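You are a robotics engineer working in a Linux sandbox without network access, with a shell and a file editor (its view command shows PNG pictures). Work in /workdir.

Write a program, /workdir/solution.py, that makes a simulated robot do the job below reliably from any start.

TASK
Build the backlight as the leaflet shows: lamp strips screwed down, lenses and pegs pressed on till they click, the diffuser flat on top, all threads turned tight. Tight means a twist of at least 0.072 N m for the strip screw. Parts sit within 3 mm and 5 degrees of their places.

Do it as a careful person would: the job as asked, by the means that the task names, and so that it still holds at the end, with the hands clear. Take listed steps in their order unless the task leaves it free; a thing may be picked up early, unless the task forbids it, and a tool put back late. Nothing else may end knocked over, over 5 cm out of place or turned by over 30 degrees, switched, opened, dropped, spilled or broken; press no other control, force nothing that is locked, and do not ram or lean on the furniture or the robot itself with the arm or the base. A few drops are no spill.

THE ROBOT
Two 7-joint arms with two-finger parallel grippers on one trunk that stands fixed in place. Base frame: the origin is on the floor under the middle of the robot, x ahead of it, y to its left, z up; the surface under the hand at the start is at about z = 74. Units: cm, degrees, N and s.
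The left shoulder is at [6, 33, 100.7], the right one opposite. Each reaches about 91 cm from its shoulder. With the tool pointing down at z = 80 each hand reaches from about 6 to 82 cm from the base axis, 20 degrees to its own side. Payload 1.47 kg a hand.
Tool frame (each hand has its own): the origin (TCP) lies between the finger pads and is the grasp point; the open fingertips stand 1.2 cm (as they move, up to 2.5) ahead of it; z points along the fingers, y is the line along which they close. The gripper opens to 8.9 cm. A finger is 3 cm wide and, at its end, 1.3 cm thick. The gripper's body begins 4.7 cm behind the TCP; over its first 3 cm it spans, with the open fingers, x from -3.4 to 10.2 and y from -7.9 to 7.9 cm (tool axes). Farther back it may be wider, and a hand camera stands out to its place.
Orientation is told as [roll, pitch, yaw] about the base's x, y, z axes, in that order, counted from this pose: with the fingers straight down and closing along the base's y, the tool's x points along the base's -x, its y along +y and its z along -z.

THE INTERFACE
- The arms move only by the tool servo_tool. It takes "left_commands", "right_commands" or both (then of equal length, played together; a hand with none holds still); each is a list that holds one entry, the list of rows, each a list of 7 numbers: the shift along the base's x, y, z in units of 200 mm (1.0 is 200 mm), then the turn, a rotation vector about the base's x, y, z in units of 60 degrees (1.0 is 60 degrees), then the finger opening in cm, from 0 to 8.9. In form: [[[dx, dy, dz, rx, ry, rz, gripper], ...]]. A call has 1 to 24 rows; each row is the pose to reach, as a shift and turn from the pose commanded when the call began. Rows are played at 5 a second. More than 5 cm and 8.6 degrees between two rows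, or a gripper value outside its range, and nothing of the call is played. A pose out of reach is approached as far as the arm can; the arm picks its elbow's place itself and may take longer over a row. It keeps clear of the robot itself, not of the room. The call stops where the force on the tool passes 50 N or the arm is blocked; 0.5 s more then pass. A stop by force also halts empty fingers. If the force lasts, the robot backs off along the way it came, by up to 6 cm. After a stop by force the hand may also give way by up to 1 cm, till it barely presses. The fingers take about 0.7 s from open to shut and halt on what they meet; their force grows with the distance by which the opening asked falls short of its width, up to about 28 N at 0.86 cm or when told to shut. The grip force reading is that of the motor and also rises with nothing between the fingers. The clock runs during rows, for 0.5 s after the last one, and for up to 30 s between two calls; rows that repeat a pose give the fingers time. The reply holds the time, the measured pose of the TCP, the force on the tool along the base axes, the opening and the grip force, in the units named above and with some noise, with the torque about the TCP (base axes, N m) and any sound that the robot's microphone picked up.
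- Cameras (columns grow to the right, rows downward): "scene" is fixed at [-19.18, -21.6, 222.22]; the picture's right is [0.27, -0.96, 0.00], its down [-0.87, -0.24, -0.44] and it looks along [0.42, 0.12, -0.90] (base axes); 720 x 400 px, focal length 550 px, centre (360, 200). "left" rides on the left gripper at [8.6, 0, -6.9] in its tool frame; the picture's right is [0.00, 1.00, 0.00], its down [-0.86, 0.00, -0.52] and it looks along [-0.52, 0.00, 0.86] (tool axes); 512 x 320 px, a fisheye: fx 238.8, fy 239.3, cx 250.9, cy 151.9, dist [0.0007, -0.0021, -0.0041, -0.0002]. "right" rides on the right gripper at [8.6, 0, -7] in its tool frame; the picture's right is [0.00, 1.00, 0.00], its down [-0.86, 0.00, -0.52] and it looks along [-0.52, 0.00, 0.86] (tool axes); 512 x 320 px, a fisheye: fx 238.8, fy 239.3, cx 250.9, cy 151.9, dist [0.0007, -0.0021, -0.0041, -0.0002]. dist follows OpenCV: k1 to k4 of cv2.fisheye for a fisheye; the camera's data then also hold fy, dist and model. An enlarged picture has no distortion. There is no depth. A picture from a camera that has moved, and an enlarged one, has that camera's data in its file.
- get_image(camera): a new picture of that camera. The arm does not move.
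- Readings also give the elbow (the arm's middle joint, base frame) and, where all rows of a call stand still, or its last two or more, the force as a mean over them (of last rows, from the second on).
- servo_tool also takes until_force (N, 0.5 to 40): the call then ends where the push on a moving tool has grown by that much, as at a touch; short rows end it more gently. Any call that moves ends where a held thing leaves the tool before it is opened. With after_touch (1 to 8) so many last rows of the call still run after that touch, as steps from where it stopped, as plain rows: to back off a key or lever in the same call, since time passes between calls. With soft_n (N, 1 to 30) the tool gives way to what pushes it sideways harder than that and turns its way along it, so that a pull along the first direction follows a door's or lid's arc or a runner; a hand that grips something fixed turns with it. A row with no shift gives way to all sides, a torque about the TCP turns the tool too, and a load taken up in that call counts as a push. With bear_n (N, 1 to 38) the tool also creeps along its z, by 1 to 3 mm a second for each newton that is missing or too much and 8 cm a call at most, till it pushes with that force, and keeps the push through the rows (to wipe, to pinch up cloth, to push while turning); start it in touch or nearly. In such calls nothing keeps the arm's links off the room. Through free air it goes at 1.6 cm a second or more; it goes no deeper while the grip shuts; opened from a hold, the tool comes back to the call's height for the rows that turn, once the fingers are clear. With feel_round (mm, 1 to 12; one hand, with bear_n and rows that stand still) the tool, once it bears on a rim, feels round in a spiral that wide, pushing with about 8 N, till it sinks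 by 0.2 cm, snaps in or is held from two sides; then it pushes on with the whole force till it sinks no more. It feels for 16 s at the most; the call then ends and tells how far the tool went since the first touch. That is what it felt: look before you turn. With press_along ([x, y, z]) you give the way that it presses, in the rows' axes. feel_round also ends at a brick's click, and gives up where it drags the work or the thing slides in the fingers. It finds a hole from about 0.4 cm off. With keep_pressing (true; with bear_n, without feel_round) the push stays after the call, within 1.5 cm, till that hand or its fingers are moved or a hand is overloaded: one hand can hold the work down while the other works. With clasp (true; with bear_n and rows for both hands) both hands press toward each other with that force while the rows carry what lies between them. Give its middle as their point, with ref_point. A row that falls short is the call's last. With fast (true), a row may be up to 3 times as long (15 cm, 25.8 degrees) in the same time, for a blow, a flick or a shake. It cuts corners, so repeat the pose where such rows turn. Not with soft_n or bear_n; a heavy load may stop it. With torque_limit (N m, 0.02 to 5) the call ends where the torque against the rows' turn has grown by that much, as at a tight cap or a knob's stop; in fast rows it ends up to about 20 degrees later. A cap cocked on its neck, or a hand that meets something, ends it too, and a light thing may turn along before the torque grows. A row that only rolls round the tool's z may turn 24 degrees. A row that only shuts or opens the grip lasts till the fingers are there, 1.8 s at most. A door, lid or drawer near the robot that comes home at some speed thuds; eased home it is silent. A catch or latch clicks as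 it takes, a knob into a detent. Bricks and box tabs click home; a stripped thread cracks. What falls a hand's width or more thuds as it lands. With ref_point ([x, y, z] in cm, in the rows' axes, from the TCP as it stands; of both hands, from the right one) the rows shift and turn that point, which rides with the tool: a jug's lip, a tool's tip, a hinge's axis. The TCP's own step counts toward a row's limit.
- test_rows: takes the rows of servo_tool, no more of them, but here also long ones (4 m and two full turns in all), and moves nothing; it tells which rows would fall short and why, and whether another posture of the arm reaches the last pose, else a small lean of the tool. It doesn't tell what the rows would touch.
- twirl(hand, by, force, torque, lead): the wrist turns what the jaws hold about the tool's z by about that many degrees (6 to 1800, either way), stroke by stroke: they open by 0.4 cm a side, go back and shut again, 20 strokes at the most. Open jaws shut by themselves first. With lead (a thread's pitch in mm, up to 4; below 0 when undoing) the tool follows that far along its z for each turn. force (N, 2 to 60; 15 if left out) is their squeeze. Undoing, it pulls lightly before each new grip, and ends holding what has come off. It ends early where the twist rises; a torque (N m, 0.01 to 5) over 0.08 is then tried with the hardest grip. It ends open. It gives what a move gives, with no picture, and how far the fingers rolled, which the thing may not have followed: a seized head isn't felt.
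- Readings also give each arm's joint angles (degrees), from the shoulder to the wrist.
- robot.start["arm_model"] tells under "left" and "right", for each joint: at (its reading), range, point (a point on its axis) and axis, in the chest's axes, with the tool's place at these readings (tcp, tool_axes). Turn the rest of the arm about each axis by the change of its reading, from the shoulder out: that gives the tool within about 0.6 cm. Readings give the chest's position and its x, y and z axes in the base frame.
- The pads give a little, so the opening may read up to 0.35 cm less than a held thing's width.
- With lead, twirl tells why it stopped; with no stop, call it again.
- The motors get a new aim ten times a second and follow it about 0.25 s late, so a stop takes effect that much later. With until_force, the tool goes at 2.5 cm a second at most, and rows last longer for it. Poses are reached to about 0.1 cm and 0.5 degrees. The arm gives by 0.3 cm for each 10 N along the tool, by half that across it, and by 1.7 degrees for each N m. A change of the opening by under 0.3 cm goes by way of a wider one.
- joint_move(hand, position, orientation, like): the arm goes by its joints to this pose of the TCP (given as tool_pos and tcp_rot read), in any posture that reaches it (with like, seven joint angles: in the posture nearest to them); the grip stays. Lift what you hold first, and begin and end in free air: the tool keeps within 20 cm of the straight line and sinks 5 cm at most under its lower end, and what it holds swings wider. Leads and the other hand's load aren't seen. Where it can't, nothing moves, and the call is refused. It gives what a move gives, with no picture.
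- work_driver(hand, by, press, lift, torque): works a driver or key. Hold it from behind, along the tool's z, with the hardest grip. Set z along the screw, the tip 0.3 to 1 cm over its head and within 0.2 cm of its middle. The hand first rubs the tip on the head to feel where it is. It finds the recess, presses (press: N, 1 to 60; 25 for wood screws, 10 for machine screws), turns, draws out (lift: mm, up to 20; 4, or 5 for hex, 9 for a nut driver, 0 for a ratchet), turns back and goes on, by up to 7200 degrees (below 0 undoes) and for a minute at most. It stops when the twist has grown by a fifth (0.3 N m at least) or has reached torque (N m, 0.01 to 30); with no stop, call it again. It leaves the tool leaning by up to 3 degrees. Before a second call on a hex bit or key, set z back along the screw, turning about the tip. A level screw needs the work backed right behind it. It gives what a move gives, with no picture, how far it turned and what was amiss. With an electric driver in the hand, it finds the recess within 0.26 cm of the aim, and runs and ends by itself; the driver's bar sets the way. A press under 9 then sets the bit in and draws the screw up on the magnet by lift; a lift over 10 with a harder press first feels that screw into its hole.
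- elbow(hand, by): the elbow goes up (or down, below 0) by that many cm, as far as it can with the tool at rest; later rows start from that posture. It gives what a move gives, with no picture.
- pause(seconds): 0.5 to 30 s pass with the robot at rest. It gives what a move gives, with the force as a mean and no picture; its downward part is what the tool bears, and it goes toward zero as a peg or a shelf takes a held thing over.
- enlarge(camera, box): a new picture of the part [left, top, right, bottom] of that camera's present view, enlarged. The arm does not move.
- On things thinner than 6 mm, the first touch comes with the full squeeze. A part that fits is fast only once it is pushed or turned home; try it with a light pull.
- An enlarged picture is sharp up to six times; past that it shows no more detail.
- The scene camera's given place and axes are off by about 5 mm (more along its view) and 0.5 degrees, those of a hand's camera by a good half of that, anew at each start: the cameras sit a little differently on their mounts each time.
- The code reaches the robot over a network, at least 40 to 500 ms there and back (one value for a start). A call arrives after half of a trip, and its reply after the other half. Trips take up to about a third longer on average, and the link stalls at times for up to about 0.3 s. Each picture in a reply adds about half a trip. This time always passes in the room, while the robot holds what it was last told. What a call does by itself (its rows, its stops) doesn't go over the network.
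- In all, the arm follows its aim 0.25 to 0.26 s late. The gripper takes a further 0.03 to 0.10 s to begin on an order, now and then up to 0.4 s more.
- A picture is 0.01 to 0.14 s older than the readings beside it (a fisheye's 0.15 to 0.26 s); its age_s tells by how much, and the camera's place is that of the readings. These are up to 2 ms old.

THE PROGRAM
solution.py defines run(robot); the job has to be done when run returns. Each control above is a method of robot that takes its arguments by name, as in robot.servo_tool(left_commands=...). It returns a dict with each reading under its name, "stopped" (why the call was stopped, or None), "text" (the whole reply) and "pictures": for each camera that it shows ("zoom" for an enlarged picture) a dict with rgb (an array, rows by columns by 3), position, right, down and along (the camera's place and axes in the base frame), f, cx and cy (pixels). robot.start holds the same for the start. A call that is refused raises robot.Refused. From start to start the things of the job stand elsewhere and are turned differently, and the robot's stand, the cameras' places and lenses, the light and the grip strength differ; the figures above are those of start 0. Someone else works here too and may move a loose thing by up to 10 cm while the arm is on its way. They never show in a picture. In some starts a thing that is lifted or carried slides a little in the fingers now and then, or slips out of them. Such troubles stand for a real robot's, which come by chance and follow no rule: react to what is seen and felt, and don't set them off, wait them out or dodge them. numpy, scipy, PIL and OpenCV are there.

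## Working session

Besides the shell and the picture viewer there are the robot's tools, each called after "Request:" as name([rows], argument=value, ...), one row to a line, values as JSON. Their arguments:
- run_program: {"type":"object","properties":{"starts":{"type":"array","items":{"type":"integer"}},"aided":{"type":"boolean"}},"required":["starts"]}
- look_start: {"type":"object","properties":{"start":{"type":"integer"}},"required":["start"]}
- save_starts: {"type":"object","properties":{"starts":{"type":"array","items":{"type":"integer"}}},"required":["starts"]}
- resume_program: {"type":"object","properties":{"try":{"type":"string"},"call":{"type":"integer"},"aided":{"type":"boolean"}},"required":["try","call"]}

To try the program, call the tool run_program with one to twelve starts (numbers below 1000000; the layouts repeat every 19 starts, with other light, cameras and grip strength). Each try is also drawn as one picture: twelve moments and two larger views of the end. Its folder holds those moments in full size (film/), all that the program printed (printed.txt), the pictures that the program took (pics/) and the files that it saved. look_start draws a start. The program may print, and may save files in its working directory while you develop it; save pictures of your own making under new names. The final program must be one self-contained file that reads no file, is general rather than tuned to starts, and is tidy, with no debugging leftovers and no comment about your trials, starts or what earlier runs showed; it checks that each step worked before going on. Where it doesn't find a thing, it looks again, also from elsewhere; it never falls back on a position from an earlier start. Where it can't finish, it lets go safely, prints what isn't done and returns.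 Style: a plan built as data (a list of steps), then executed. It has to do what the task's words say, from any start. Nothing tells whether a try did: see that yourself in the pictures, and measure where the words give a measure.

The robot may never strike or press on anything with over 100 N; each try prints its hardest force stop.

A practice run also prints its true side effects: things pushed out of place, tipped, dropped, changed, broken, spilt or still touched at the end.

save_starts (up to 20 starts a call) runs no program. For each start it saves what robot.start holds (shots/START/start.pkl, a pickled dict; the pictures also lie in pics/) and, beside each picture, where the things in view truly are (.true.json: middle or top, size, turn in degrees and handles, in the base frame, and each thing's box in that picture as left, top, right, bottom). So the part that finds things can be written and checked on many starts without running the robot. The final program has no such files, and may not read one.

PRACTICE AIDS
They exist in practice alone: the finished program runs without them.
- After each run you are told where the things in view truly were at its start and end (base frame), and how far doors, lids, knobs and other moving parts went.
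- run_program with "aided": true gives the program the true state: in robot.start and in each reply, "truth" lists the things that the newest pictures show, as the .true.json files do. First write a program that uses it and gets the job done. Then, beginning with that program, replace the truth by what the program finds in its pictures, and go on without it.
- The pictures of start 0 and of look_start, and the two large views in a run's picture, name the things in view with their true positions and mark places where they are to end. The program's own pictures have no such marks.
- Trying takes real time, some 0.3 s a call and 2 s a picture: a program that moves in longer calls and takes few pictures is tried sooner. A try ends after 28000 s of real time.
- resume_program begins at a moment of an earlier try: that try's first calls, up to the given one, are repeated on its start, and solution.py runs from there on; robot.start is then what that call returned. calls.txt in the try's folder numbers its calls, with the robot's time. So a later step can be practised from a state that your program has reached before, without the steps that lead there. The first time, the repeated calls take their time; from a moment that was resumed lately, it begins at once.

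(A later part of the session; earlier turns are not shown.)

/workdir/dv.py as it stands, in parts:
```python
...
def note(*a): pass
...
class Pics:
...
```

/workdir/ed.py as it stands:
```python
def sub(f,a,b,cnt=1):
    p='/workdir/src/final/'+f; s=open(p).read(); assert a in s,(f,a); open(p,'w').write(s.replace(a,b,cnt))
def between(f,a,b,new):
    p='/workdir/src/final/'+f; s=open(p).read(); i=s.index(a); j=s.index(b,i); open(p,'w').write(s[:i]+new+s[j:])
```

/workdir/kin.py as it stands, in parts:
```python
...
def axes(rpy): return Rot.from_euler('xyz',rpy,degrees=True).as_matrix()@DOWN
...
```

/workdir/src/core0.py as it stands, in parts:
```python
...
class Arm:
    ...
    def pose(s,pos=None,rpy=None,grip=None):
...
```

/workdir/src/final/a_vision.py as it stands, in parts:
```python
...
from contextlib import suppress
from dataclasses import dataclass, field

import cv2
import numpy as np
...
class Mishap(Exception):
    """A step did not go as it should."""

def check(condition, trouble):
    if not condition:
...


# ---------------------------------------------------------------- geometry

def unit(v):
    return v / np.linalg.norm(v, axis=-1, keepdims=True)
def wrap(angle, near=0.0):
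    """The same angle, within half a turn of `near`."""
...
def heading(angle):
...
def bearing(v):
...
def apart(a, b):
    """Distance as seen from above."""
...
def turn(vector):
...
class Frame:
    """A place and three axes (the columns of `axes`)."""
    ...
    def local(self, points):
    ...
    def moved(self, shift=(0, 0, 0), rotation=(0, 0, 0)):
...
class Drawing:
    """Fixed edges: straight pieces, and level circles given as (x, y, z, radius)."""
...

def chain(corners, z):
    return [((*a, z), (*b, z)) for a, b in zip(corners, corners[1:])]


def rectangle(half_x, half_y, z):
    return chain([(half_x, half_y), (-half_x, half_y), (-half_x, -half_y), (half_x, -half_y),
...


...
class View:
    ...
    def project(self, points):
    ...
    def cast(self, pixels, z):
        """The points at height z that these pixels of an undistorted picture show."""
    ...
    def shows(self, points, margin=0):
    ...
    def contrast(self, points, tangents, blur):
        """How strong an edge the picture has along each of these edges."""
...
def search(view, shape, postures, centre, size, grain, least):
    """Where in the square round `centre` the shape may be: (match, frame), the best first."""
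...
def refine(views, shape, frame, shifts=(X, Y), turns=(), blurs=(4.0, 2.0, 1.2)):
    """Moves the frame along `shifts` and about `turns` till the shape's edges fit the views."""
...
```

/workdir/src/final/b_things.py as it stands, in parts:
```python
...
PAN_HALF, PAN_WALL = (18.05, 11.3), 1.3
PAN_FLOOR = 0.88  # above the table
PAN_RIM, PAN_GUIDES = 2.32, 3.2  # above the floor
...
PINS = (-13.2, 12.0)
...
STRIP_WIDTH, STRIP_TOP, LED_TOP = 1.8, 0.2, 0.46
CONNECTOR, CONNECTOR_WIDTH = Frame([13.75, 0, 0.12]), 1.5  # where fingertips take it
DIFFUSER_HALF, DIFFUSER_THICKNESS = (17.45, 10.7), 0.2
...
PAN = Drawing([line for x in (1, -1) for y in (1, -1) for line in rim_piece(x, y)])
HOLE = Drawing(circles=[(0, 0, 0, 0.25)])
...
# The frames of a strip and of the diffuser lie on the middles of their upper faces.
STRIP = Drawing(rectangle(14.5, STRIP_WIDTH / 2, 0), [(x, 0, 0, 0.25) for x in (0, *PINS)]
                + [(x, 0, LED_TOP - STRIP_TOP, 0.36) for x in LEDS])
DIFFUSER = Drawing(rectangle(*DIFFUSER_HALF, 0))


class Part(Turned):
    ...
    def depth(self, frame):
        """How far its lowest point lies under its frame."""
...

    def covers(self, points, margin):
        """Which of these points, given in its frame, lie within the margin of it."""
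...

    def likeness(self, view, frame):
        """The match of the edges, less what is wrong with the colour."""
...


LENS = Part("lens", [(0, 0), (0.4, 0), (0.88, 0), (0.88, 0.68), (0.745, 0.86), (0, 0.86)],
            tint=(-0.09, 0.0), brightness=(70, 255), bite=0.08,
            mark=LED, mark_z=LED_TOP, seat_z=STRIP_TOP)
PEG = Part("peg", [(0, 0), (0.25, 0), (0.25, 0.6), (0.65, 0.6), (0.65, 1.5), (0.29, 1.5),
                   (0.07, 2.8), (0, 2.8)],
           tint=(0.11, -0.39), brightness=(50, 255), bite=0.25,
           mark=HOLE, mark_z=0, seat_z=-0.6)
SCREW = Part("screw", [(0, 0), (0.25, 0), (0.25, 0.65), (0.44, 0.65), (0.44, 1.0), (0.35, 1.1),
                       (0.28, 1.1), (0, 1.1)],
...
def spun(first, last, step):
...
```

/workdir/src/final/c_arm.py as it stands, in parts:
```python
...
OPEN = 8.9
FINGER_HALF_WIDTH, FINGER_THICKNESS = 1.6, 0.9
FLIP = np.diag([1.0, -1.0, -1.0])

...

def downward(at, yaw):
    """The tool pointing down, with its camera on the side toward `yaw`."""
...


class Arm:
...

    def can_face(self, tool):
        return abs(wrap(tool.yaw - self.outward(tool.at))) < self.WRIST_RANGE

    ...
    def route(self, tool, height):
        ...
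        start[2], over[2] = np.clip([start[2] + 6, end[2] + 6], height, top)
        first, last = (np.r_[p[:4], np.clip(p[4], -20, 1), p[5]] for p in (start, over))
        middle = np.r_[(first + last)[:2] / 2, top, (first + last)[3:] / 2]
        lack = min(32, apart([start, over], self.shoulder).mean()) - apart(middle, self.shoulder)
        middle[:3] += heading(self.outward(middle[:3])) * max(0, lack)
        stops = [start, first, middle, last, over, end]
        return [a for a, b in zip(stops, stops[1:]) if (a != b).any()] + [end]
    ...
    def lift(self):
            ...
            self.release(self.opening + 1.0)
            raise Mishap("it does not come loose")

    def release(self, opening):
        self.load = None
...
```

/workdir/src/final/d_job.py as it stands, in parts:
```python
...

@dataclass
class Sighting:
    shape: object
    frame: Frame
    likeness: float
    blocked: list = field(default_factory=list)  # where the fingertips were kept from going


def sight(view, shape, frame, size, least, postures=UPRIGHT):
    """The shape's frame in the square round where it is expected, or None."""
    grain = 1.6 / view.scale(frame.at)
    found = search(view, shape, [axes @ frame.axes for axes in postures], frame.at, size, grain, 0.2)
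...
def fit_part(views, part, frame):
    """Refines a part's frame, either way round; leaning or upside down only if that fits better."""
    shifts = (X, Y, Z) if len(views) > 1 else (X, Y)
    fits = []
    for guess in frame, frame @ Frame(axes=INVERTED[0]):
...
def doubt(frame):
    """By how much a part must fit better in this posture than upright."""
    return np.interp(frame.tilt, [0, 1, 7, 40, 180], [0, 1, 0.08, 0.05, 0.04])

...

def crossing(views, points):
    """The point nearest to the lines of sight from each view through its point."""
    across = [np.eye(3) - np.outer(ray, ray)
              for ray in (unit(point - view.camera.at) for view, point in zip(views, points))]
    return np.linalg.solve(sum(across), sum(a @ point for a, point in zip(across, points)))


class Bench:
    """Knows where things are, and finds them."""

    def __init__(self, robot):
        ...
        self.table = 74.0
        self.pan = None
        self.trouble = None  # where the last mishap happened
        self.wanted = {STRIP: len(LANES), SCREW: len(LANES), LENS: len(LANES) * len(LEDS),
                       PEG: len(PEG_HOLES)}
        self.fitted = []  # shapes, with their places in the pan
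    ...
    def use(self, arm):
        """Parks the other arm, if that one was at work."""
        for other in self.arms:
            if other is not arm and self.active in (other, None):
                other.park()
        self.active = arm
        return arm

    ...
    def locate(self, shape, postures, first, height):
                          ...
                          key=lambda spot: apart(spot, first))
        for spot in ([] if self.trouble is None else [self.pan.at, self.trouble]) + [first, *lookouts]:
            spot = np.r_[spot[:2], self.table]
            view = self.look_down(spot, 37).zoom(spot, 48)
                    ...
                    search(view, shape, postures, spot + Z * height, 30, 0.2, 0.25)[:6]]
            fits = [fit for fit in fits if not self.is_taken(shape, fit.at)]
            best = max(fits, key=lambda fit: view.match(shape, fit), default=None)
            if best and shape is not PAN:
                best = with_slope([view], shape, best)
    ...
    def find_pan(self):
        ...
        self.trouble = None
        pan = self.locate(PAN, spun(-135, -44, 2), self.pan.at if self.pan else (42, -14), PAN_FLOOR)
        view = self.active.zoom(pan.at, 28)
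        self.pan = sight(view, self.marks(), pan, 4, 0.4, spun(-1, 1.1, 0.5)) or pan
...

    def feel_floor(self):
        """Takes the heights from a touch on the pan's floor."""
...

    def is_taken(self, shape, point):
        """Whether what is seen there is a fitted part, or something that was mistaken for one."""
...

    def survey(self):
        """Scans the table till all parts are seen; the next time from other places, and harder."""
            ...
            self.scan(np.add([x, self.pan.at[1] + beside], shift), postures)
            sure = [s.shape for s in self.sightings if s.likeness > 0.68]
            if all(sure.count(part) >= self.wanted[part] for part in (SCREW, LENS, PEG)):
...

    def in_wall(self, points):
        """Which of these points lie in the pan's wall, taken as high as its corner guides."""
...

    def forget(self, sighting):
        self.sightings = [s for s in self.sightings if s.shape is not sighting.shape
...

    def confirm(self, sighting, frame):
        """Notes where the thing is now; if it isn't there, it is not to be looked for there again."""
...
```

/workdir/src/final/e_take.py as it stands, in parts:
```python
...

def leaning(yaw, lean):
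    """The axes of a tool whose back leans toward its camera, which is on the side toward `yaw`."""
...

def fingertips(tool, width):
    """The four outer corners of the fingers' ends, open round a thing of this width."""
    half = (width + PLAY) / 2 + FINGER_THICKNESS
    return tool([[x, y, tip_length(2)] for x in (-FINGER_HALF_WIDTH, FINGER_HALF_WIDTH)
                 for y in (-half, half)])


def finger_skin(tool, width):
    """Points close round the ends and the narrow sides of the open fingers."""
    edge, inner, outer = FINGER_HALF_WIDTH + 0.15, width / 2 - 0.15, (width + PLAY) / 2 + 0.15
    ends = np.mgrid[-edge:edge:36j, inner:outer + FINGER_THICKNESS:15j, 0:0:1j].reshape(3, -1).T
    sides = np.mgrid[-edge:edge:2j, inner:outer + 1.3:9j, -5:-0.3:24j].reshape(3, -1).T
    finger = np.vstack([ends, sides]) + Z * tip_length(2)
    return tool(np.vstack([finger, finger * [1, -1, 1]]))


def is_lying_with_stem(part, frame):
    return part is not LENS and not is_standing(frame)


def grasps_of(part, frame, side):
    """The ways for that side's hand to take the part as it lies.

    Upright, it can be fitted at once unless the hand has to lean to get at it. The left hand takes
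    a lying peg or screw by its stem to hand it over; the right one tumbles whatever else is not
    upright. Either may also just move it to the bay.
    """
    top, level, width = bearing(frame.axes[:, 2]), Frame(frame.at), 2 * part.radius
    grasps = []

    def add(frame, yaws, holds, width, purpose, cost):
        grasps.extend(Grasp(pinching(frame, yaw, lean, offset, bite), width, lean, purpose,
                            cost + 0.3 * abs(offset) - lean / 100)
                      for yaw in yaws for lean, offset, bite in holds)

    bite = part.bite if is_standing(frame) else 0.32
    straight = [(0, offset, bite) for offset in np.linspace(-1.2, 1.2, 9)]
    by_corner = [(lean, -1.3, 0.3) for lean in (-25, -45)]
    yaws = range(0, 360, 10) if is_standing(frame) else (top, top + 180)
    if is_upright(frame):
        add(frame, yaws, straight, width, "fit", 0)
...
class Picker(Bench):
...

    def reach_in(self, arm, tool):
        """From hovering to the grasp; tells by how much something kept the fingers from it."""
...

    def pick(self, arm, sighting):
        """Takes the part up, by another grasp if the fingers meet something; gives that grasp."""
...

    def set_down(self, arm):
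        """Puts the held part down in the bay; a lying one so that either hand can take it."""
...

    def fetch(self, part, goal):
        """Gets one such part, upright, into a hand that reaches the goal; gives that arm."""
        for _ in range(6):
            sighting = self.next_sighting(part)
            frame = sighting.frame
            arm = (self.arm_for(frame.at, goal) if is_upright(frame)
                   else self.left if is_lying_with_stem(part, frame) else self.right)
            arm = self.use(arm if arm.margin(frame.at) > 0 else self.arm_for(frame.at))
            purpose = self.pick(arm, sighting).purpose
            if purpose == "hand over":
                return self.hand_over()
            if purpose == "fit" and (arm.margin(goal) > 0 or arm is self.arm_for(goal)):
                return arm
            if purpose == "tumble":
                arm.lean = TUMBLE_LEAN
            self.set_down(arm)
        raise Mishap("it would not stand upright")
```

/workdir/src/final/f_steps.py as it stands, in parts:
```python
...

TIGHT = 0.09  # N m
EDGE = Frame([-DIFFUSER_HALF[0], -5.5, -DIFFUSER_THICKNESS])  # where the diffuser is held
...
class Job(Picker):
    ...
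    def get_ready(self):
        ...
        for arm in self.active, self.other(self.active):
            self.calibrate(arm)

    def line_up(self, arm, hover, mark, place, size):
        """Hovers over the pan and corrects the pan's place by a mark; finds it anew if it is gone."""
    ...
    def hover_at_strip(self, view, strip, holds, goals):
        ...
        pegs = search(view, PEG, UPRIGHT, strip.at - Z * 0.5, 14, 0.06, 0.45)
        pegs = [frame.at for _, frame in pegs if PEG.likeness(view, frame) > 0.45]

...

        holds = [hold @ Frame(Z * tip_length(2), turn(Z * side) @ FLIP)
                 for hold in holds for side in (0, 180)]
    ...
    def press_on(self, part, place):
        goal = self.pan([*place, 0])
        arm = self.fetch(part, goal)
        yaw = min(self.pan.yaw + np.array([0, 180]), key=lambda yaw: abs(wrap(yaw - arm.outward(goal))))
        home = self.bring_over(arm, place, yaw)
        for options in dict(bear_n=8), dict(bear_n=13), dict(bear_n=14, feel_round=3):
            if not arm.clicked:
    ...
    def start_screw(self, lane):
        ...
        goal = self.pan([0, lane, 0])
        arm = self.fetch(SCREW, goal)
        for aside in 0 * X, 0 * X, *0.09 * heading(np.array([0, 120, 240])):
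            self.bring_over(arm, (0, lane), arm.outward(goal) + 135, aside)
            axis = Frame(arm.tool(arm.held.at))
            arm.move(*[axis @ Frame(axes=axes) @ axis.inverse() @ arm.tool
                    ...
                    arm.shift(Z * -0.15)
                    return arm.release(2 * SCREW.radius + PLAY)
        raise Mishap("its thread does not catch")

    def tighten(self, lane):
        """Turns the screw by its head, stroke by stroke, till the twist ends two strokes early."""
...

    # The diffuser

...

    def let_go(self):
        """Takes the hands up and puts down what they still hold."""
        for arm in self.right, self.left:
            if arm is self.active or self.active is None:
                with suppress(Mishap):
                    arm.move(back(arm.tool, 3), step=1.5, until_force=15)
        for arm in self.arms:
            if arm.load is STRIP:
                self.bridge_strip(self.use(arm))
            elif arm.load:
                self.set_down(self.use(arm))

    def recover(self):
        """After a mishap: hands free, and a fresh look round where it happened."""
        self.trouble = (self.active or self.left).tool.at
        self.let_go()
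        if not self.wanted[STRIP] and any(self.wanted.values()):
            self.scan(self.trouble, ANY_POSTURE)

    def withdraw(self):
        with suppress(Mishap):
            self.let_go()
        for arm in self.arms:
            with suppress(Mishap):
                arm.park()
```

```bash
cd /workdir; python3 - <<E
exec(open('tmp/rect.py').read())
for run,off in ('027_start16',(0,0)),('027_start2',(-5,5)),('027_start10',(0,-5)),('027_start15',(0,15)):
    P=Pics(run); ids=[f[2][0] for f in P.fits if f[0]=='scan']; lo=min(ids)-3; V=views_of(run,lo,lo+26); o=np.r_[off,0]
    out=[]
    for x in 48.8,52.8,57.3:
        for y in 8.4,12.5:
            f=[sight(v,HOLE,Frame(o+[x,y,75.4]),1.4,.6) for v in V if v.shows(o+[x,y,75.4],20)]
            out.append((np.mean([g.at for g in f if g],0)-o-[44.8,11.5,0])[:2].round(2).tolist())
    print(run,out)
    # leaflet foot and tray
    def line(x,ya,yb,z):
        xs=np.arange(x-1.5,x+1.5,.05); sc=[]
        for xx in xs:
            pts=np.c_[np.full(30,xx),np.linspace(ya,yb,30),np.full(30,z)]+o; s=[v.contrast(pts[m],np.tile(Y,(m.sum(),1)),1.5) for v in V for m in [v.shows(pts,5)] if m.sum()>3]
            sc.append(np.median(np.concatenate(s)) if s else 0)
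        return round(xs[np.argmax(sc)]-44.8,2),round(max(sc),2)
    print('  leaflet',line(66.7,-14,-30,74),'tray',line(64.7,-5,20,74.7),'front',line(24.6,-5,20,74))
E
```

```text
027_start16 [[4.0, -3.01], [4.0, 0.98], [7.99, -3.01], [7.99, 0.99], [12.5, -3.01], [12.5, 0.99]]
  leaflet (np.float64(22.1), np.float64(0.48)) tray (np.float64(19.8), np.float64(0.46)) front (np.float64(-20.35), np.float64(0.41))
027_start2 [[3.95, -2.96], [3.94, 1.02], [7.95, -2.98], [7.93, 1.02], [12.46, -2.98], [12.45, 1.0]]
  leaflet (np.float64(20.65), np.float64(0.59)) tray (np.float64(19.75), np.float64(0.45)) front (np.float64(-20.35), np.float64(0.52))
027_start10 [[3.98, -2.92], [3.98, 1.09], [7.99, -2.94], [7.98, 1.07], [12.5, -2.93], [12.5, 1.03]]
  leaflet (np.float64(21.55), np.float64(0.03)) tray (np.float64(19.9), np.float64(0.42)) front (np.float64(-20.4), np.float64(0.36))
027_start15 [[3.99, -2.92], [4.0, 1.08], [7.98, -2.94], [7.99, 1.1], [12.47, -2.93], [12.48, 1.08]]
  leaflet (np.float64(22.0), np.float64(0.18)) tray (np.float64(19.75), np.float64(0.46)) front (np.float64(-20.35), np.float64(0.46))
```

```bash
cd /workdir; python3 - <<E
exec(open('tmp/mos.py').read())
ims=[]
for run,off in ('027_start2',(-5,5)),('027_start10',(0,-5)),('027_start15',(0,15)),('027_start6',(5,5)),('027_start5',(0,0)):
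    P=Pics(run); ids=[f[2][0] for f in P.fits if f[0]=='scan']; lo=min(ids)-3
    V=[P[i] for i in range(lo,lo+36) if i in P.d and P[i].camera.at[2]>100]
    ims.append(mosaic(V,50,78,-45,5,74.,0.11,off))
cv2.imwrite('tmp/a.png',np.hstack(ims))
E
```

```text
(no output)
```

View /workdir/tmp/a.png

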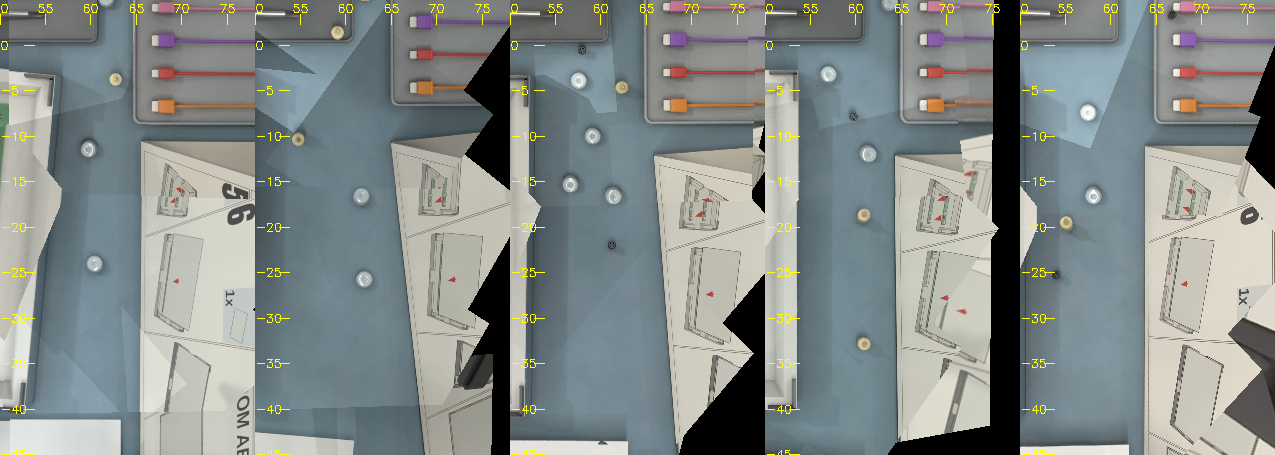

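```bash
cd /workdir; cp -r src/final src/final_028; python3 - <<'E'
exec(open('ed.py').read())
sub('a_vision.py','from dataclasses import dataclass, field\n','from dataclasses import dataclass, field\nfrom functools import cache\n')
sub('a_vision.py','''def check(condition, trouble):''','''class Stuck(Mishap):
    """The thing in the fingers holds fast."""


def check(condition, trouble):''')
sub('a_vision.py','''def chain(corners, z):''','''class Block:
    """A solid that reaches up to `top`, over these ranges of its frame's x and y."""

    def __init__(self, frame, x, y, top):
        self.top = frame @ Frame([np.mean(x), np.mean(y), top])
        self.half = np.array([np.ptp(x), np.ptp(y)]) / 2

    def is_under(self, point):
        return (abs(self.top.local(point)[:2]) < self.half).all()

    def gap(self, points):
        """How far these points are from it; below zero within it."""
        x, y, z = np.moveaxis(self.top.local(points), -1, 0)
        beyond = np.array([abs(x) - self.half[0], abs(y) - self.half[1], z])
        return np.linalg.norm(beyond.clip(0), axis=0) + beyond.max(axis=0).clip(None, 0)


def walls(frame, x, y, thickness, top):
    sides = [((end, end + step), y) for end, step in zip(x, (thickness, -thickness))]
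    sides += [(x, (end, end + step)) for end, step in zip(y, (thickness, -thickness))]
    return [Block(frame, *side, top) for side in sides]


def chain(corners, z):''')
between('a_vision.py','def rectangle(','\n\n# ------','''def rectangle(x, y, z):
    return chain([(x[0], y[0]), (x[1], y[0]), (x[1], y[1]), (x[0], y[1]), (x[0], y[0])], z)


def span(half):
    return -half, half
''')
sub('b_things.py','rectangle(14.5, STRIP_WIDTH / 2, 0), [(x, 0, 0, 0.25) for x in (0, *PINS)]\n                + [','rectangle(*STRIP_SPANS, 0), [(x, 0, 0, 0.25) for x in (0, *PINS)]\n                + [')
sub('b_things.py','rectangle(*DIFFUSER_HALF, 0))\n','''rectangle(*map(span, DIFFUSER_HALF), 0))

# The strips come on a mat with a rim, two rails and a holder; a tray of cables lies beyond it.
# The mat's frame lies on the table under its middle; x runs away from the robot.
MAT_SPANS, TRAY_SPANS = (span(16), span(11.35)), ((19.8, 45), (-20.2, 11.9))
RAILS = [((x - 0.45, x + 0.45), (4.4, 10.65), 1.6) for x in span(7.07)]
HOLDER = (2.45, 13.8), (-4.5, 2.55), 1.4
HOLDER_HOLES = [(x, y, 1.4) for x in (4, 8, 12.5) for y in (-3, 1)]
TABLE_SPANS = (-20.3, 50), (-130, 15.5)
MAT = Drawing(rectangle(span(15.9), span(11.2), 0.6) + rectangle(*HOLDER),
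              [(*hole, 0.25) for hole in HOLDER_HOLES])


def mat_surfaces(mat):
    """What parts may lie on, on the mat and near it."""
    return [Block(mat, *block) for block in (HOLDER, *RAILS)] + [
        block for spans in (MAT_SPANS, TRAY_SPANS)
        for block in (Block(mat, *spans, 0.4), *walls(mat, *spans, 0.5, 0.8))]


def mat_clutter(mat, point):
    """A screwdriver in its cradle, the cables, and the leaflet as near to the point as it may be."""
    leaflet = mat @ Frame(X * max(19, mat.local(point)[0] + 2.5), turn(Y * -55))
    return [Block(mat, (-10.3, 0.2), (-10.1, -6.9), 3.6), Block(mat, (0, 10.4), (-8.9, -8.1), 2.4),
            Block(mat, (-9.6, -2.4), (-10.6, -6.4), 1.3), Block(mat, (21.8, 45), (-19.5, 11), 1.0),
            Block(leaflet, (0, 40), (-75, -21.5), 0)]
''')
sub('b_things.py','''CONNECTOR, CONNECTOR_WIDTH''','''STRIP_SPANS = span(14.5), span(STRIP_WIDTH / 2)
CONNECTOR, CONNECTOR_WIDTH''')
between('b_things.py','    def covers(','    def likeness(','''    def block(self, frame):
        """The room that it takes."""
        length = np.ptp(self.h) if not is_standing(frame) else 0
        half = span(max(self.radius, 0.7 * length))
        return Block(Frame(frame.at), half, half, self.depth(frame @ Frame(axes=INVERTED[0])))

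''')

# arm
sub('c_arm.py','FINGER_HALF_WIDTH, FINGER_THICKNESS = 1.6, 0.9\n','FINGER_HALF_WIDTH = 1.6\n')
sub('c_arm.py','''def downward(at, yaw):''','''@cache
def hand_points(width, play):
    """Points on the hand, in the tool's frame, as its fingers shut on a thing of this width."""
    across = np.linspace(*span(FINGER_HALF_WIDTH), 22)
    outline = [(x, up) for x in across for up in (0, 1)]
    outline += [(x, up) for x in span(FINGER_HALF_WIDTH) for up in np.r_[0.15:1.8:0.15, 2:7:0.5]]
    fingers = [(x, side * y / 2, tip_length(2) - up) for x, up in outline for side in (-1, 1)
               for y in np.linspace(width, width + play + (1.5 if up < 1 else 2.6), 4)]
    body = [(x, y, -4.3) for x in (-3.6, 0, 3.6) for y in np.linspace(-8.8, 8.8, 13)]
    camera = [(11.2, y, z) for y in (-3, 0, 3) for z in (-4.5, -9)]
    wrist = [5 * heading(angle) - Z * z for angle in range(0, 360, 30) for z in (10, 15, 20)]
    return np.array(fingers + body + camera + wrist)


def downward(at, yaw):''')
sub('c_arm.py','''        first, last = (np.r_[p[:4], np.clip(p[4], -20, 1), p[5]] for p in (start, over))
        middle = np.r_[(first + last)[:2] / 2, top, (first + last)[3:] / 2]
        lack = min(32, apart([start, over], self.shoulder).mean()) - apart(middle, self.shoulder)
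        middle[:3] += heading(self.outward(middle[:3])) * max(0, lack)
''','''        first, last = (np.r_[self.within(p[:3], 25, 70), p[3], np.clip(p[4], -20, 1), p[5]]
                       for p in (start, over))
        nearest = min(32, apart([first, last], self.shoulder).mean())
        middle = (first + last) / 2
        middle[:3] = self.within(np.r_[middle[:2], top], nearest, 70)
''')
sub('c_arm.py','''    def can_face(self, tool):''','''    def within(self, point, nearest, farthest):
        """The point, moved into this range of distances from the shoulder."""
        distance = apart(point, self.shoulder)
        return point + heading(self.outward(point)) * (np.clip(distance, nearest, farthest) - distance)

    def can_face(self, tool):''')
sub('c_arm.py','''            raise Mishap("it does not come loose")''','''            raise Stuck("it does not come loose")''')
sub('c_arm.py','''    def release(self, opening):''','''    def feels_twist(self, torque):
        """Turns what lies between the fingers a little further; tells whether it resists so hard."""
        reply = self.robot.twirl(hand=self.side, by=60, force=60, torque=torque, lead=0.05)
        self.read(reply)
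        log("   twirl", torque, [l for l in reply["text"].split("\\n") if not l.startswith(("left", "right", "chest", "time"))])  #D
        return "torque asked" in reply["text"]

    def release(self, opening):''')

# bench
sub('d_job.py','''    shifts = (X, Y, Z) if len(views) > 1 else (X, Y)
''','''    first, last = (unit(view.camera.at - frame.at) for view in (views[0], views[-1]))
    shifts = (X, Y, Z) if first @ last < 0.92 else (X, Y)
''')
sub('d_job.py','[0, 1, 7, 40, 180], [0, 1, 0.08, 0.05, 0.04])','[0, 1, 7, 40, 140, 180], [0, 1, 0.08, 0.05, 0.05, 0.11])')
between('d_job.py','def crossing(','\n\nclass Bench','''def crossing(views, points):
    """Where the lines of sight through these points meet; if nearly parallel, at the first point."""
    across = [np.eye(3) - np.outer(ray, ray)
              for ray in (unit(point - view.camera.at) for view, point in zip(views, points))]
    across[0] += 0.015 * np.eye(3)
    return np.linalg.solve(sum(across), sum(a @ point for a, point in zip(across, points)))
''')
sub('d_job.py','        self.pan = None\n','        self.pan = self.mat = None\n')
sub('d_job.py','''        """Parks the other arm, if that one was at work."""
        for other in self.arms:
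            if other is not arm and self.active in (other, None):
                other.park()
        self.active = arm
''','''        """Sends the other arm aside, if that one was at work; with a load it stays over the table."""
        other = self.other(arm)
        if self.active is not arm and other.load:
            aside = np.r_[self.pan(X * -31 * other.sign)[:2], self.clear_height]
            other.carry(Frame(aside, other.tool.axes), self.clear_height)
        elif self.active is not arm:
            other.park()
        self.active = arm
''')
sub('d_job.py','''            if best and shape is not PAN:''','''            if best and shape in (STRIP, DIFFUSER):''')
sub('d_job.py','''        self.trouble = None
        pan = self.locate(PAN, spun(-135, -44, 2), self.pan.at if self.pan else (42, -14), PAN_FLOOR)
''','''        pan = self.locate(PAN, spun(-135, -44, 2), self.pan.at if self.pan else (42, -14), PAN_FLOOR)
''')
sub('d_job.py','''        for spot in ([] if self.trouble is None else [self.pan.at, self.trouble]) + [first, *lookouts]:
''','''        dropped = self.trouble is not None and shape in (STRIP, DIFFUSER)
        for spot in ([self.pan.at, self.trouble] if dropped else []) + [first, *lookouts]:
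''')
sub('d_job.py','fits = [fit for fit in fits if not self.is_taken(shape, fit.at)]','fits = [fit for fit in fits if not self.is_fitted(shape, fit.at)]')
sub('d_job.py','''    def feel_floor(self):''','''    def find_mat(self):
        """Without it, what is in the fingers' way there has to be found by touch."""
        with suppress(Mishap):
            self.mat = self.locate(MAT, spun(-20, 21, 2), self.pan([-32, 2, 0]), 0)

    def feel_floor(self):''')
between('d_job.py','    def is_taken(','    def survey(','''    def surfaces(self):
        spans = [span(half) for half in PAN_HALF]
        pan = [Block(self.pan, *spans, 0), *walls(self.pan, *spans, PAN_WALL, PAN_RIM)]
        return pan + (mat_surfaces(self.mat) if self.mat else [])

    def ground(self, point):
        """How high a thing stands there."""
        tops = [block.top.at[2] for block in self.surfaces() if block.is_under(point)]
        return max(tops, default=self.table)

    def obstacles(self, point, foot):
        """What stands round the thing at this point and rises above its foot."""
        blocks = self.surfaces() + walls(self.pan, *map(span, PAN_HALF), 0.5, PAN_GUIDES)
        blocks += [s.shape.block(s.frame) for s in self.sightings
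                   if s.likeness > SURE and apart(s.frame.at, point) > 0.8]
        for shape, place in self.fitted:
            frame = self.pan @ Frame(place)
            blocks.append(Block(frame, *STRIP_SPANS, 0) if shape is STRIP else shape.block(frame))
        blocks += mat_clutter(self.mat, point) if self.mat else []
        return [block for block in blocks if block.top.at[2] > foot + 0.15
                and block.gap(point) < 4 + 6 * (block.top.at[2] - foot)]

    def is_fitted(self, shape, point):
        return any(other is shape and apart(point, self.pan(place)) < (3 if shape is STRIP else 0.8)
                   for other, place in self.fitted)

    def is_known(self, shape, point):
        return self.is_fitted(shape, point) or any(
            s.shape is shape and apart(s.frame.at, point) < 1.3 for s in self.sightings + self.mistaken)

    def distrust(self, point):
        """Bolts beside the table and the holder's holes look like screws."""
        if not self.mat:
            return 0
        on_table = Block(self.mat, *TABLE_SPANS, 0).is_under(point)
        return 0.2 * (apart(self.mat(HOLDER_HOLES), point).min() < 0.6) if on_table else 1

    def scan(self, spot, postures):
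        """Looks for loose parts round a spot of the table, in four enlarged pictures."""
        spot = np.r_[spot[:2], self.table]
        arm = self.look_down(spot, 32)
        for tile in [spot + [x, y, 0] for x in (-6.7, 6.7) for y in (-6.7, 6.7)]:
            view = arm.zoom(tile, 18)
            for part in filter(self.wanted.get, (SCREW, LENS, PEG)):
                middle = tile + Z * (0.3 + part.foot)
                hits = search(view, part, postures, middle, 15, part.radius / 11, 0.45)
                for _, frame in sorted(hits, key=lambda hit: -part.likeness(view, hit[1]))[:8]:
                    if not self.is_known(part, frame.at) and part.likeness(view, frame) > 0.3:
                        self.note_sighting(view, part, frame)

    def note_sighting(self, view, part, frame):
        middle = view.cast(view.project(frame.at), self.ground(frame.at) + part.depth(frame))
        turns = [] if is_standing(frame) else [Z]
        frame = refine([view], part, Frame(middle, frame.axes), turns=turns, blurs=[1.5])
        likeness = part.likeness(view, frame) - doubt(frame) - self.distrust(frame.at)
        note("scan", [view], part, frame) if likeness > 0.5 else None  #D
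        if likeness > 0.5:
            self.sightings.append(Sighting(part, frame, likeness))

''')
sub('d_job.py','if s.likeness > 0.68]','if s.likeness > SURE]')
sub('d_job.py','''@dataclass
class Sighting:''','''SURE = 0.68  # a likeness above this is seldom a mistake


@dataclass
class Sighting:''')
between('d_job.py','    def in_wall(','    def forget(','')
between('d_job.py','    def confirm(','XXXX','') if False else None
s=open('src/final/d_job.py').read(); i=s.index('    def confirm(')
open('src/final/d_job.py','w').write(s[:i]+'''    def give_up(self, sighting):
        """It is not looked for there again, till the next survey."""
        self.forget(sighting)
        self.mistaken.append(sighting)

''')

# taking
between('e_take.py','@dataclass\nclass Grasp','def leaning(','''@dataclass
class Grasp:
    purpose: str  # "fit", "move", "tumble" or "hand over"
    tool: Frame
    width: float
    play: float
    lean: float
    cost: float


''')
between('e_take.py','def fingertips(','    def reach_in(','''def fingertips(tool, width):
    """The four corners of the pads' ends, round a thing of this width."""
    return tool([[x, y, tip_length(2)] for x in span(FINGER_HALF_WIDTH) for y in span(width / 2)])


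def crowding(tools, hand, obstacles):
    """For each tool: grows as these points of the hand come near the obstacles, or into them."""
    points = np.array([tool(hand) for tool in tools], np.float32)
    gaps = np.min([np.full(len(tools), 1), *(b.gap(points).min(axis=1) for b in obstacles)], axis=0)
    return np.interp(gaps, [-3, -0.3, 0, 0.1, 0.25, 0.6], [30, 10, 3.5, 1.4, 0.3, 0])


def grasps_of(part, frame):
    """The ways to take the part as it lies.

    Upright, it can be fitted at once unless the hand has to lean to get at it. A lying peg or screw
    is taken by its stem and handed over; whatever else is not upright is tumbled. Any part may also
    just be moved to the bay.
    """
    top, level, width = bearing(frame.axes[:, 2]), Frame(frame.at), 2 * part.radius
    floor, grasps = frame.at[2] - part.depth(frame), []

    def add(purpose, cost, frame, yaws, holds, width):
        for yaw, (lean, offset, bite, drawback) in product(yaws, holds):
            tool = pinching(frame, yaw, lean, offset, bite)
            scrape = max(0, floor + 0.1 - fingertips(tool, width)[:, 2].min())
            total = cost + drawback + 0.3 * abs(offset) - lean / 100 + 3 * scrape
            grasps.extend(Grasp(purpose, tool.moved(Z * scrape), width, play, lean, total + narrow)
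                          for play, narrow in ((PLAY, 0), (PLAY / 2, 0.4)))

    bite = part.bite if is_standing(frame) else 0.32
    straight = [(0, offset, bite, 0) for offset in np.linspace(-1.2, 1.2, 9)]
    by_corner = [(lean, bite + inset - FINGER_HALF_WIDTH, bite + deeper, 0.6 - 3 * min(inset, deeper))
                 for lean in (-30, -45) for inset, deeper in product((0, 0.1, 0.2), repeat=2)]
    yaws = range(0, 360, 10) if is_standing(frame) else (top, top + 180)
    if is_upright(frame):
        add("fit", 0, frame, yaws, straight, width)
        add("move", 0.4, frame, yaws, by_corner, width)
        return grasps
    add("move", 1.5, level, yaws, straight + by_corner, width)
    if not is_standing(frame):
        middle = Frame(frame(Z * (part.h[0] + part.h[-1]) / 2))
        add("move", 2.5, middle, (top + 90, top - 90), straight + by_corner, np.ptp(part.h))
    if part is LENS or is_standing(frame):
        add("tumble", -0.5, level, yaws if is_standing(frame) else [top], [(0, -1.2, 0.35, 0)], width)
    else:
        offset = -(FINGER_HALF_WIDTH + STEM_GAP + part.half_body)
        add("hand over", -0.5, level, [top + 180], [(0, offset, 0.32, 0)], STEM_WIDTH)
    return grasps


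class Picker(Bench):
    """Gets small parts into a hand, upright, wherever and however they lie."""

    def examine(self, arm, sighting):
        """Looks at the part from straight above and notes how it lies; no view if it is gone."""
        part, at = sighting.shape, sighting.frame.at
        self.use(arm).peer(at, 24)
        view = arm.zoom(at, 9)
        found = identify(view, part, np.r_[at[:2], self.ground(at)])
        if found and not self.is_fitted(part, found.at):
            sighting.frame = found
            return view
        self.give_up(sighting)
        if sighting.likeness > SURE:
            self.scan(at, ANY_POSTURE)
        return None

    def effort(self, arm, grasp, goal):
        """What speaks against this arm for the grasp."""
        stretch = max(0, -arm.margin(back(grasp.tool, 20).at)) / 2
        swing = abs(wrap(grasp.tool.yaw, arm.outward(grasp.tool.at)) - arm.pose[5]) / 900
        detour = grasp.purpose == "fit" and not self.serves(arm, goal)
        return stretch + swing + 0.9 * detour + 0.5 * (arm is not self.active)

    def serves(self, arm, goal):
        return arm.margin(goal) > 0 or arm.margin(goal) > self.other(arm).margin(goal)

    def choose_grasp(self, sighting, goal):
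        """The arm and the grasp with the most room, other than those that were blocked."""
        part, frame = sighting.shape, sighting.frame
        obstacles = self.obstacles(frame.at, frame.at[2] - part.depth(frame))
        grasps = grasps_of(part, frame)
        for size in {(grasp.width, grasp.play) for grasp in grasps}:
            alike = [grasp for grasp in grasps if (grasp.width, grasp.play) == size]
            for grasp, cost in zip(alike, crowding([g.tool for g in alike], hand_points(*size), obstacles)):
                misses = [apart(fingertips(grasp.tool, grasp.width)[:, None], tips).min(axis=1).mean()
                          for tips in sighting.blocked]
                grasp.crowd = cost  #D
                grasp.cost += cost + np.sum(0.5 * (grasp.lean == 0) + 3 * np.exp(-3 * np.array(misses)))
        arms = {"hand over": [self.left], "tumble": [self.right]}
        ways = [(arm, grasp) for grasp in grasps for arm in arms.get(grasp.purpose, self.arms)
                if arm.can_face(grasp.tool) and arm.margin(frame.at) > -12]
        refused = set()
        for arm, grasp in sorted(ways, key=lambda way: way[1].cost + self.effort(*way, goal)):
            posture = arm, grasp.lean, round(grasp.tool.yaw)
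            if posture not in refused and arm.reaches(back(grasp.tool, HOVER), grasp.tool):
                log("   grasp", arm.side, grasp.purpose, "yaw", grasp.tool.yaw, "lean", grasp.lean, "at", grasp.tool.local(frame.at), "play", grasp.play, "cost", grasp.cost, "crowd", grasp.crowd, "refused", len(refused))  #D
                return arm, grasp
            refused.add(posture)
        self.give_up(sighting)
        raise Mishap("the hand cannot get at it")

''')
between('e_take.py','    def pick(self','    def set_down(','''    def pick(self, sighting, goal):
        """Takes the part up, by another grasp if the fingers meet something; gives that grasp."""
        part, at = sighting.shape, sighting.frame.at
        arm, view = self.arm_for(at, goal), None
        arm = arm if arm.margin(at) > 0 else self.arm_for(at)
        for _ in range(8):
            if view is None or arm is not self.active:
                view = self.examine(arm, sighting)
            if view is None:
                return None
            seen, (arm, grasp) = sighting.frame, self.choose_grasp(sighting, goal)
            if arm is not self.active:
                continue
            arm.travel(back(grasp.tool, HOVER), self.clear_height, grasp.width + grasp.play)
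            views = [view, arm.zoom(seen.at, 6.5)]
            near = sight(views[1], part, seen, 3, 0.25)
            middle = crossing(views, [seen.at, near.at]) if near else None
            if near is None or apart(middle, seen.at) > 0.35:
                view = None
                continue
            frame = sighting.frame = fit_part(views, part, Frame(middle, seen.axes))
            note("hover", views, part, frame, seen)  #D
            if frame.axes[:, 2] @ seen.axes[:, 2] < np.cos(np.radians(7)):
                continue
            tool = grasp.tool.moved(frame.at - seen.at)
            if self.reach_in(arm, tool) < 0.13:
                self.forget(sighting)
                if grasp.purpose == "hand over":
                    arm.set_grip(STEM_WIDTH + 0.4)
                    arm.settle(tool @ Frame(X * -STEM_GAP), within=0.07)
                arm.grasp(part, frame, grasp.width)
                arm.lean = TUMBLE_LEAN if grasp.purpose == "tumble" else grasp.lean
                arm.lift()
                return grasp
            log("   blocked", arm.tool.local(tool.at), fingertips(arm.tool, grasp.width)[:, 2].min())  #D
            sighting.blocked.append(fingertips(tool, grasp.width))
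            arm.move(back(tool, HOVER), step=1.5)
        self.give_up(sighting)
        raise Mishap("the fingers could not get round it")

''')
s=open('src/final/e_take.py').read(); i=s.index('    def fetch(')
open('src/final/e_take.py','w').write(s[:i]+'''    def fetch(self, part, goal):
        """Gets one such part, upright, into a hand that reaches the goal; gives that arm.

        Gives None if a part is found to sit fast at the goal already.
        """
        for _ in range(12):
            sighting = self.next_sighting(part)
            try:
                grasp = self.pick(sighting, goal)
            except Stuck:
                check(apart(sighting.frame.at, goal) < 0.4, "it does not come loose")
                self.active.shift(Z * 4)
                return None
            if grasp and grasp.purpose == "hand over":
                return self.hand_over()
            if grasp and grasp.purpose == "fit" and self.serves(self.active, goal):
                return self.active
            if grasp:
                self.set_down(self.active)
        raise Mishap("none could be taken upright")
''')
sub('a_vision.py','from functools import cache\n','from functools import cache\nfrom itertools import product\n')

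# steps
sub('f_steps.py','TIGHT = 0.09  # N m','TIGHT = 0.075  # N m\nSTROKE = 300  # how far the wrist turns a screw at a time')
sub('f_steps.py','''            self.calibrate(arm)
''','''            self.calibrate(arm)
        self.find_mat()
''')
between('f_steps.py','        pegs = [frame.at for _, frame in pegs','        holds = [hold @ Frame(Z * tip','''        obstacles = self.obstacles(strip.at, strip.at[2] - STRIP_TOP)
        obstacles += [PEG.block(frame) for _, frame in pegs if PEG.likeness(view, frame) > 0.45]

        def risk(way):
            arm, hold, goal = way
            tight, = crowding([strip @ hold], hand_points(STRIP_WIDTH, PLAY), obstacles)
            stretch = max(0, 3 - arm.margin(strip(hold.at), goal(hold.at)))
            swing = abs(arm.pose_of(goal @ hold)[5] - arm.pose_of(strip @ hold)[5]) / 50
            return tight + stretch + swing + 0.02 * abs(hold.at[0]) + 0.3 * (arm is not self.active)

''')
sub('f_steps.py','''        arm = self.fetch(part, goal)
        yaw = min(''','''        arm = self.fetch(part, goal)
        if arm is None:
            return self.book(part, [*place, part.seat_z])
        yaw = min(''')
sub('f_steps.py','''        arm = self.fetch(SCREW, goal)
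''','''        arm = self.fetch(SCREW, goal)
        if arm is None:
            return self.book(SCREW, [0, lane, SCREW.seat_z])
''')
sub('f_steps.py','''                    return arm.release(2 * SCREW.radius + PLAY)
''','''                    arm.release(2 * SCREW.radius + PLAY)
                    return arm.shift(Z * 4)
''')
between('f_steps.py','    def tighten(self','    # The diffuser','''    def straddle(self, arm, hole, yaw):
        """Sets the open fingertips down on the strip, either side of the screw; gives its height."""
        arm.follow([np.r_[arm.pose[:5], yaw]], swing=20)
        arm.settle(downward(hole + Z * (tip_length(2) + 0.25), yaw))
        arm.shift(Z * -0.5, step=0.1, until_force=1.5)
        return arm.tool.at[2] - tip_length(2)

    def tighten(self, lane):
        """Turns the screw by its head, stroke by stroke, till it is down and resists the twist."""
        self.find_pan()
        hole, apart_by = self.pan([0, lane, STRIP_TOP]), 2 * SCREW.radius + PLAY
        arm = self.use(self.arm_for(hole))
        first = arm.outward(hole) + STROKE / 2
        start = downward(hole + Z * (tip_length(2) + 0.25), first)
        arm.travel(back(start, HOVER), 0, apart_by)
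        check(self.reach_in(arm, start) < 0.15, "the fingers met the screw's head")
        strokes, tight = 0, False
        for _ in range(16):
            strip_height = self.straddle(arm, hole, first)
            if strokes >= 9 and (tight := arm.feels_twist(TIGHT)) or strokes == 12:
                break
            if strokes >= 9:
                arm.shift(Z * 0.25)
                self.straddle(arm, hole, first)
            arm.set_grip(0)
            log("   stroke", strokes, arm.tool.at - hole, "w", arm.opening, "G", arm.reply[arm.side + "_grip_force"], np.array(arm.force))  #D
            if abs(arm.opening - 2 * SCREW.radius) < 0.15:
                arm.follow([np.r_[hole[:2], arm.pose[2:5], first - STROKE]], swing=20, rest=0, bear_n=2)
                strokes += 1
            arm.set_grip(apart_by)
            arm.shift(Z * 0.25)
        check(strokes >= 9, "its head slips from the fingers")
        dev_tight(self, arm, hole)  #D
        arm.shift(Z * 1.2)
        arm.set_grip(0)
        arm.shift(Z * -1.2, step=0.1, until_force=1.5)
        head = arm.tool.at[2] - tip_length(0) - strip_height
        log("   head", head, tight)  #D
        arm.shift(Z * 4)
        self.find_pan()
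        check(abs(head - 0.45) < 0.17, "its head is not down on the strip")
        if not tight:
            print("A screw is as tight as the fingers can turn it; its twist was not confirmed.")

''')
between('f_steps.py','    def let_go(self','    def withdraw(','''    def let_go(self):
        """Takes the hands up and puts down what they still hold."""
        for arm in self.right, self.left:
            if arm is self.active or self.active is None:
                with suppress(Mishap):
                    if arm.move(back(arm.tool, 3), step=1.0, until_force=5):
                        arm.release(min(OPEN, arm.opening + PLAY))
                        arm.move(back(arm.tool, 3), step=1.0, until_force=15)
        for arm in self.arms:
            if arm.load is STRIP:
                self.bridge_strip(self.use(arm))
            elif arm.load:
                self.set_down(self.use(arm))

    def recover(self):
        """After a mishap: hands free, and a fresh look round where it happened."""
        self.trouble = (self.active or self.left).tool.at
        self.let_go()
        if any(self.wanted.values()):
            self.find_pan()
        if not self.wanted[STRIP] and any(self.wanted.values()):
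            self.scan(self.trouble, ANY_POSTURE)

''')
E
grep -n "in_wall\|finger_skin\|is_taken\|confirm(\|FINGER_THICKNESS\|is_lying_with_stem" src/final/*.py; ./build.sh dev; sed -n '/def use/,/return arm/p' src/final/d_job.py
```

```text
1730 solution.py
    def use(self, arm):
        """Sends the other arm aside, if that one was at work; with a load it stays over the table."""
        other = self.other(arm)
        if self.active is not arm and other.load:
            aside = np.r_[self.pan(X * -31 * other.sign)[:2], self.clear_height]
            other.carry(Frame(aside, other.tool.axes), self.clear_height)
        elif self.active is not arm:
            other.park()
        self.active = arm
        return arm
```

```bash
cd /workdir; cat > tmp/plan.py <<'E'
from dv import *
L=pickle.load(open('tmp/layouts.pkl','rb'))
SH={'lamp lens':LENS,'support peg':PEG,'strip screw':SCREW}
def fake(s):
    T=L[s]; j=object.__new__(Picker); j.table=74.; j.fitted=[]
    o=np.mean([t['centre'] for t in T if t['name']=='lamp strip'],0); j.mat=Frame([o[0],o[1]-7.5,74])
    p=[t for t in T if 'pan' in t['name']][0]; j.pan=Frame([*p['centre'][:2],74.88],turn(Z*p['yaw']))
    j.sightings=[Sighting(SH[t['name']],Frame([*t['centre'][:2],j.ground(np.array(t['centre']))+SH[t['name']].foot]),.9) for t in T if t['name'] in SH]
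    arms=[]
    for side in 'left','right':
        a=object.__new__(Arm); a.side=side; a.sign=1 if side=='left' else -1; a.shoulder=np.array([6,33*a.sign,100.7]); a.pose=np.zeros(6); a.reaches=lambda *t:True; arms.append(a)
    j.left,j.right=j.arms=arms; j.active=j.left
    return j
E
time python3 - <<E
exec(open('tmp/plan.py').read())
for s in (0,2,4,5,8,13,15):
    j=fake(s); out=[]
    for si in j.sightings:
        t=time.time(); j.active=j.arm_for(si.frame.at); arm,g=j.choose_grasp(si,j.pan.at); t=time.time()-t
        if g.cost>0.7: out.append('%s(%.1f,%.1f) %s %s y%.0f l%.0f p%.1f c%.1f/%.1f'%(si.shape.name,*j.mat.local(si.frame.at)[:2],arm.side[0],g.purpose,g.tool.yaw,g.lean,g.play,g.crowd,g.cost))
    print(s,'%.1fs'%t,*out,sep=' | ')
E
```

```text
0 | 5.3s | lens(6.1,-12.2) l move y-90 l-45 p0.8 c2.3/4.1
2 | 5.2s | lens(16.9,-6.5) l fit y0 l0 p0.8 c0.7/0.9 | lens(8.2,3.4) l move y-90 l-45 p0.8 c2.5/4.5 | peg(17.7,7.4) l fit y0 l0 p0.8 c0.7/0.8
4 | 6.2s
5 | 3.7s | lens(5.1,3.7) l move y-100 l-45 p0.8 c3.3/5.2
8 | 3.6s
13 | 4.3s | lens(-13.5,-9.2) l fit y90 l0 p0.4 c0.9/1.4
15 | 5.5s | lens(-17.4,-6.8) r fit y0 l0 p0.4 c0.2/0.8
real	6m35.485s
user	4m40.212s
sys	1m46.087s
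```

```bash
cd /workdir; python3 - <<'E'
exec(open('ed.py').read())
sub('a_vision.py','from itertools import product\n','from heapq import heapify, heappop, heappush\nfrom itertools import product\n')
between('e_take.py','def crowding(','def grasps_of(','''def crowding(tool, width, play, obstacles):
    """Grows as the hand comes near the obstacles, or into them."""
    points = tool(hand_points(width, play))
    gap = min((block.gap(points).min() for block in obstacles), default=1)
    return np.interp(gap, [-3, -0.3, 0, 0.1, 0.25, 0.6], [30, 10, 3.5, 1.4, 0.3, 0])


''')
between('e_take.py','    def choose_grasp(','    def reach_in(','''    def choose_grasp(self, sighting, goal):
        """The cheapest arm and grasp within reach; crowding is reckoned only as far as needed."""
        part, frame = sighting.shape, sighting.frame
        obstacles = self.obstacles(frame.at, frame.at[2] - part.depth(frame))
        arms = {"hand over": [self.left], "tumble": [self.right]}
        ways = [(arm, grasp) for grasp in grasps_of(part, frame)
                for arm in arms.get(grasp.purpose, self.arms)
                if arm.can_face(grasp.tool) and arm.margin(frame.at) > -12]
        queue = [(way[1].cost + self.effort(*way, goal), False, i) for i, way in enumerate(ways)]
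        heapify(queue)
        refused = set()
        while queue:
            cost, complete, i = heappop(queue)
            arm, grasp = ways[i]
            posture = arm, grasp.lean, round(grasp.tool.yaw)
            if not complete:
                cost += crowding(grasp.tool, grasp.width, grasp.play, obstacles)
                heappush(queue, (cost + grasp.resemblance(sighting.blocked), True, i))
            elif posture not in refused:
                if arm.reaches(back(grasp.tool, HOVER), grasp.tool):
                    grasp.crowd = crowding(grasp.tool, grasp.width, grasp.play, obstacles)  #D
                    log("   grasp", arm.side, grasp.purpose, "yaw", grasp.tool.yaw, "lean", grasp.lean, "at", grasp.tool.local(frame.at), "play", grasp.play, "cost", cost, "crowd", grasp.crowd, "refused", len(refused))  #D
                    return arm, grasp
                refused.add(posture)
        self.give_up(sighting)
        raise Mishap("the hand cannot get at it")

''')
sub('e_take.py','''    lean: float
    cost: float
''','''    lean: float
    cost: float

    def resemblance(self, blocked):
        """Grows with how near the fingertips come to where they were blocked."""
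        tips = fingertips(self.tool, self.width)[:, None]
        misses = np.array([apart(tips, other).min(axis=1).mean() for other in blocked])
        return np.sum(0.5 * (self.lean == 0) + 3 * np.exp(-3 * misses))
''')
sub('e_take.py','for lean in (-30, -45) for','for lean in (-30, -38, -46) for')
sub('f_steps.py','tight, = crowding([strip @ hold], hand_points(STRIP_WIDTH, PLAY), obstacles)','tight = crowding(strip @ hold, STRIP_WIDTH, PLAY, obstacles)')
E
time python3 - <<E
exec(open('tmp/plan.py').read())
for s in range(19):
    j=fake(s); out=[]; tt=[]
    for si in j.sightings:
        if s not in (0,2,5) and si.shape is PEG: continue
        t=time.time(); j.active=j.arm_for(si.frame.at); arm,g=j.choose_grasp(si,j.pan.at); tt.append(time.time()-t)
        if g.cost+g.crowd>1: out.append('%s(%.1f,%.1f) %s %s y%.0f l%.0f p%.1f c%.1f/%.1f'%(si.shape.name,*j.mat.local(si.frame.at)[:2],arm.side[0],g.purpose,g.tool.yaw,g.lean,g.play,g.crowd,g.cost))
    print(s,'%.1f-%.1fs'%(min(tt),max(tt)),*out,sep=' | ')
E
```

```text
0 | 0.7-10.6s | lens(6.1,-12.2) l move y-90 l-46 p0.8 c1.8/1.9
1 | 0.6-2.4s
2 | 0.7-7.5s | lens(8.2,3.4) l move y90 l-46 p0.8 c2.5/1.9
3 | 0.9-2.4s
4 | 1.0-1.4s
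5 | 0.9-11.0s | lens(5.1,3.7) l move y-90 l-38 p0.8 c3.3/1.8
6 | 1.1-2.1s
7 | 0.9-1.5s
8 | 0.9-1.4s
9 | 0.9-1.4s
10 | 1.2-1.8s
11 | 1.1-3.5s
12 | 0.9-7.2s | lens(20.4,-4.3) l move y0 l-38 p0.8 c3.0/1.9
13 | 0.8-3.0s | lens(-13.5,-9.2) l fit y90 l0 p0.4 c0.9/0.5
14 | 1.0-9.7s | lens(-12.5,-10.1) l fit y0 l0 p0.8 c6.3/0.0
15 | 0.9-2.0s
16 | 0.9-1.4s
17 | 0.9-4.7s | lens(14.5,-6.3) l move y-10 l-38 p0.8 c0.3/1.8
18 | 0.9-1.4s
real	4m20.567s
user	4m15.925s
sys	0m0.339s
```

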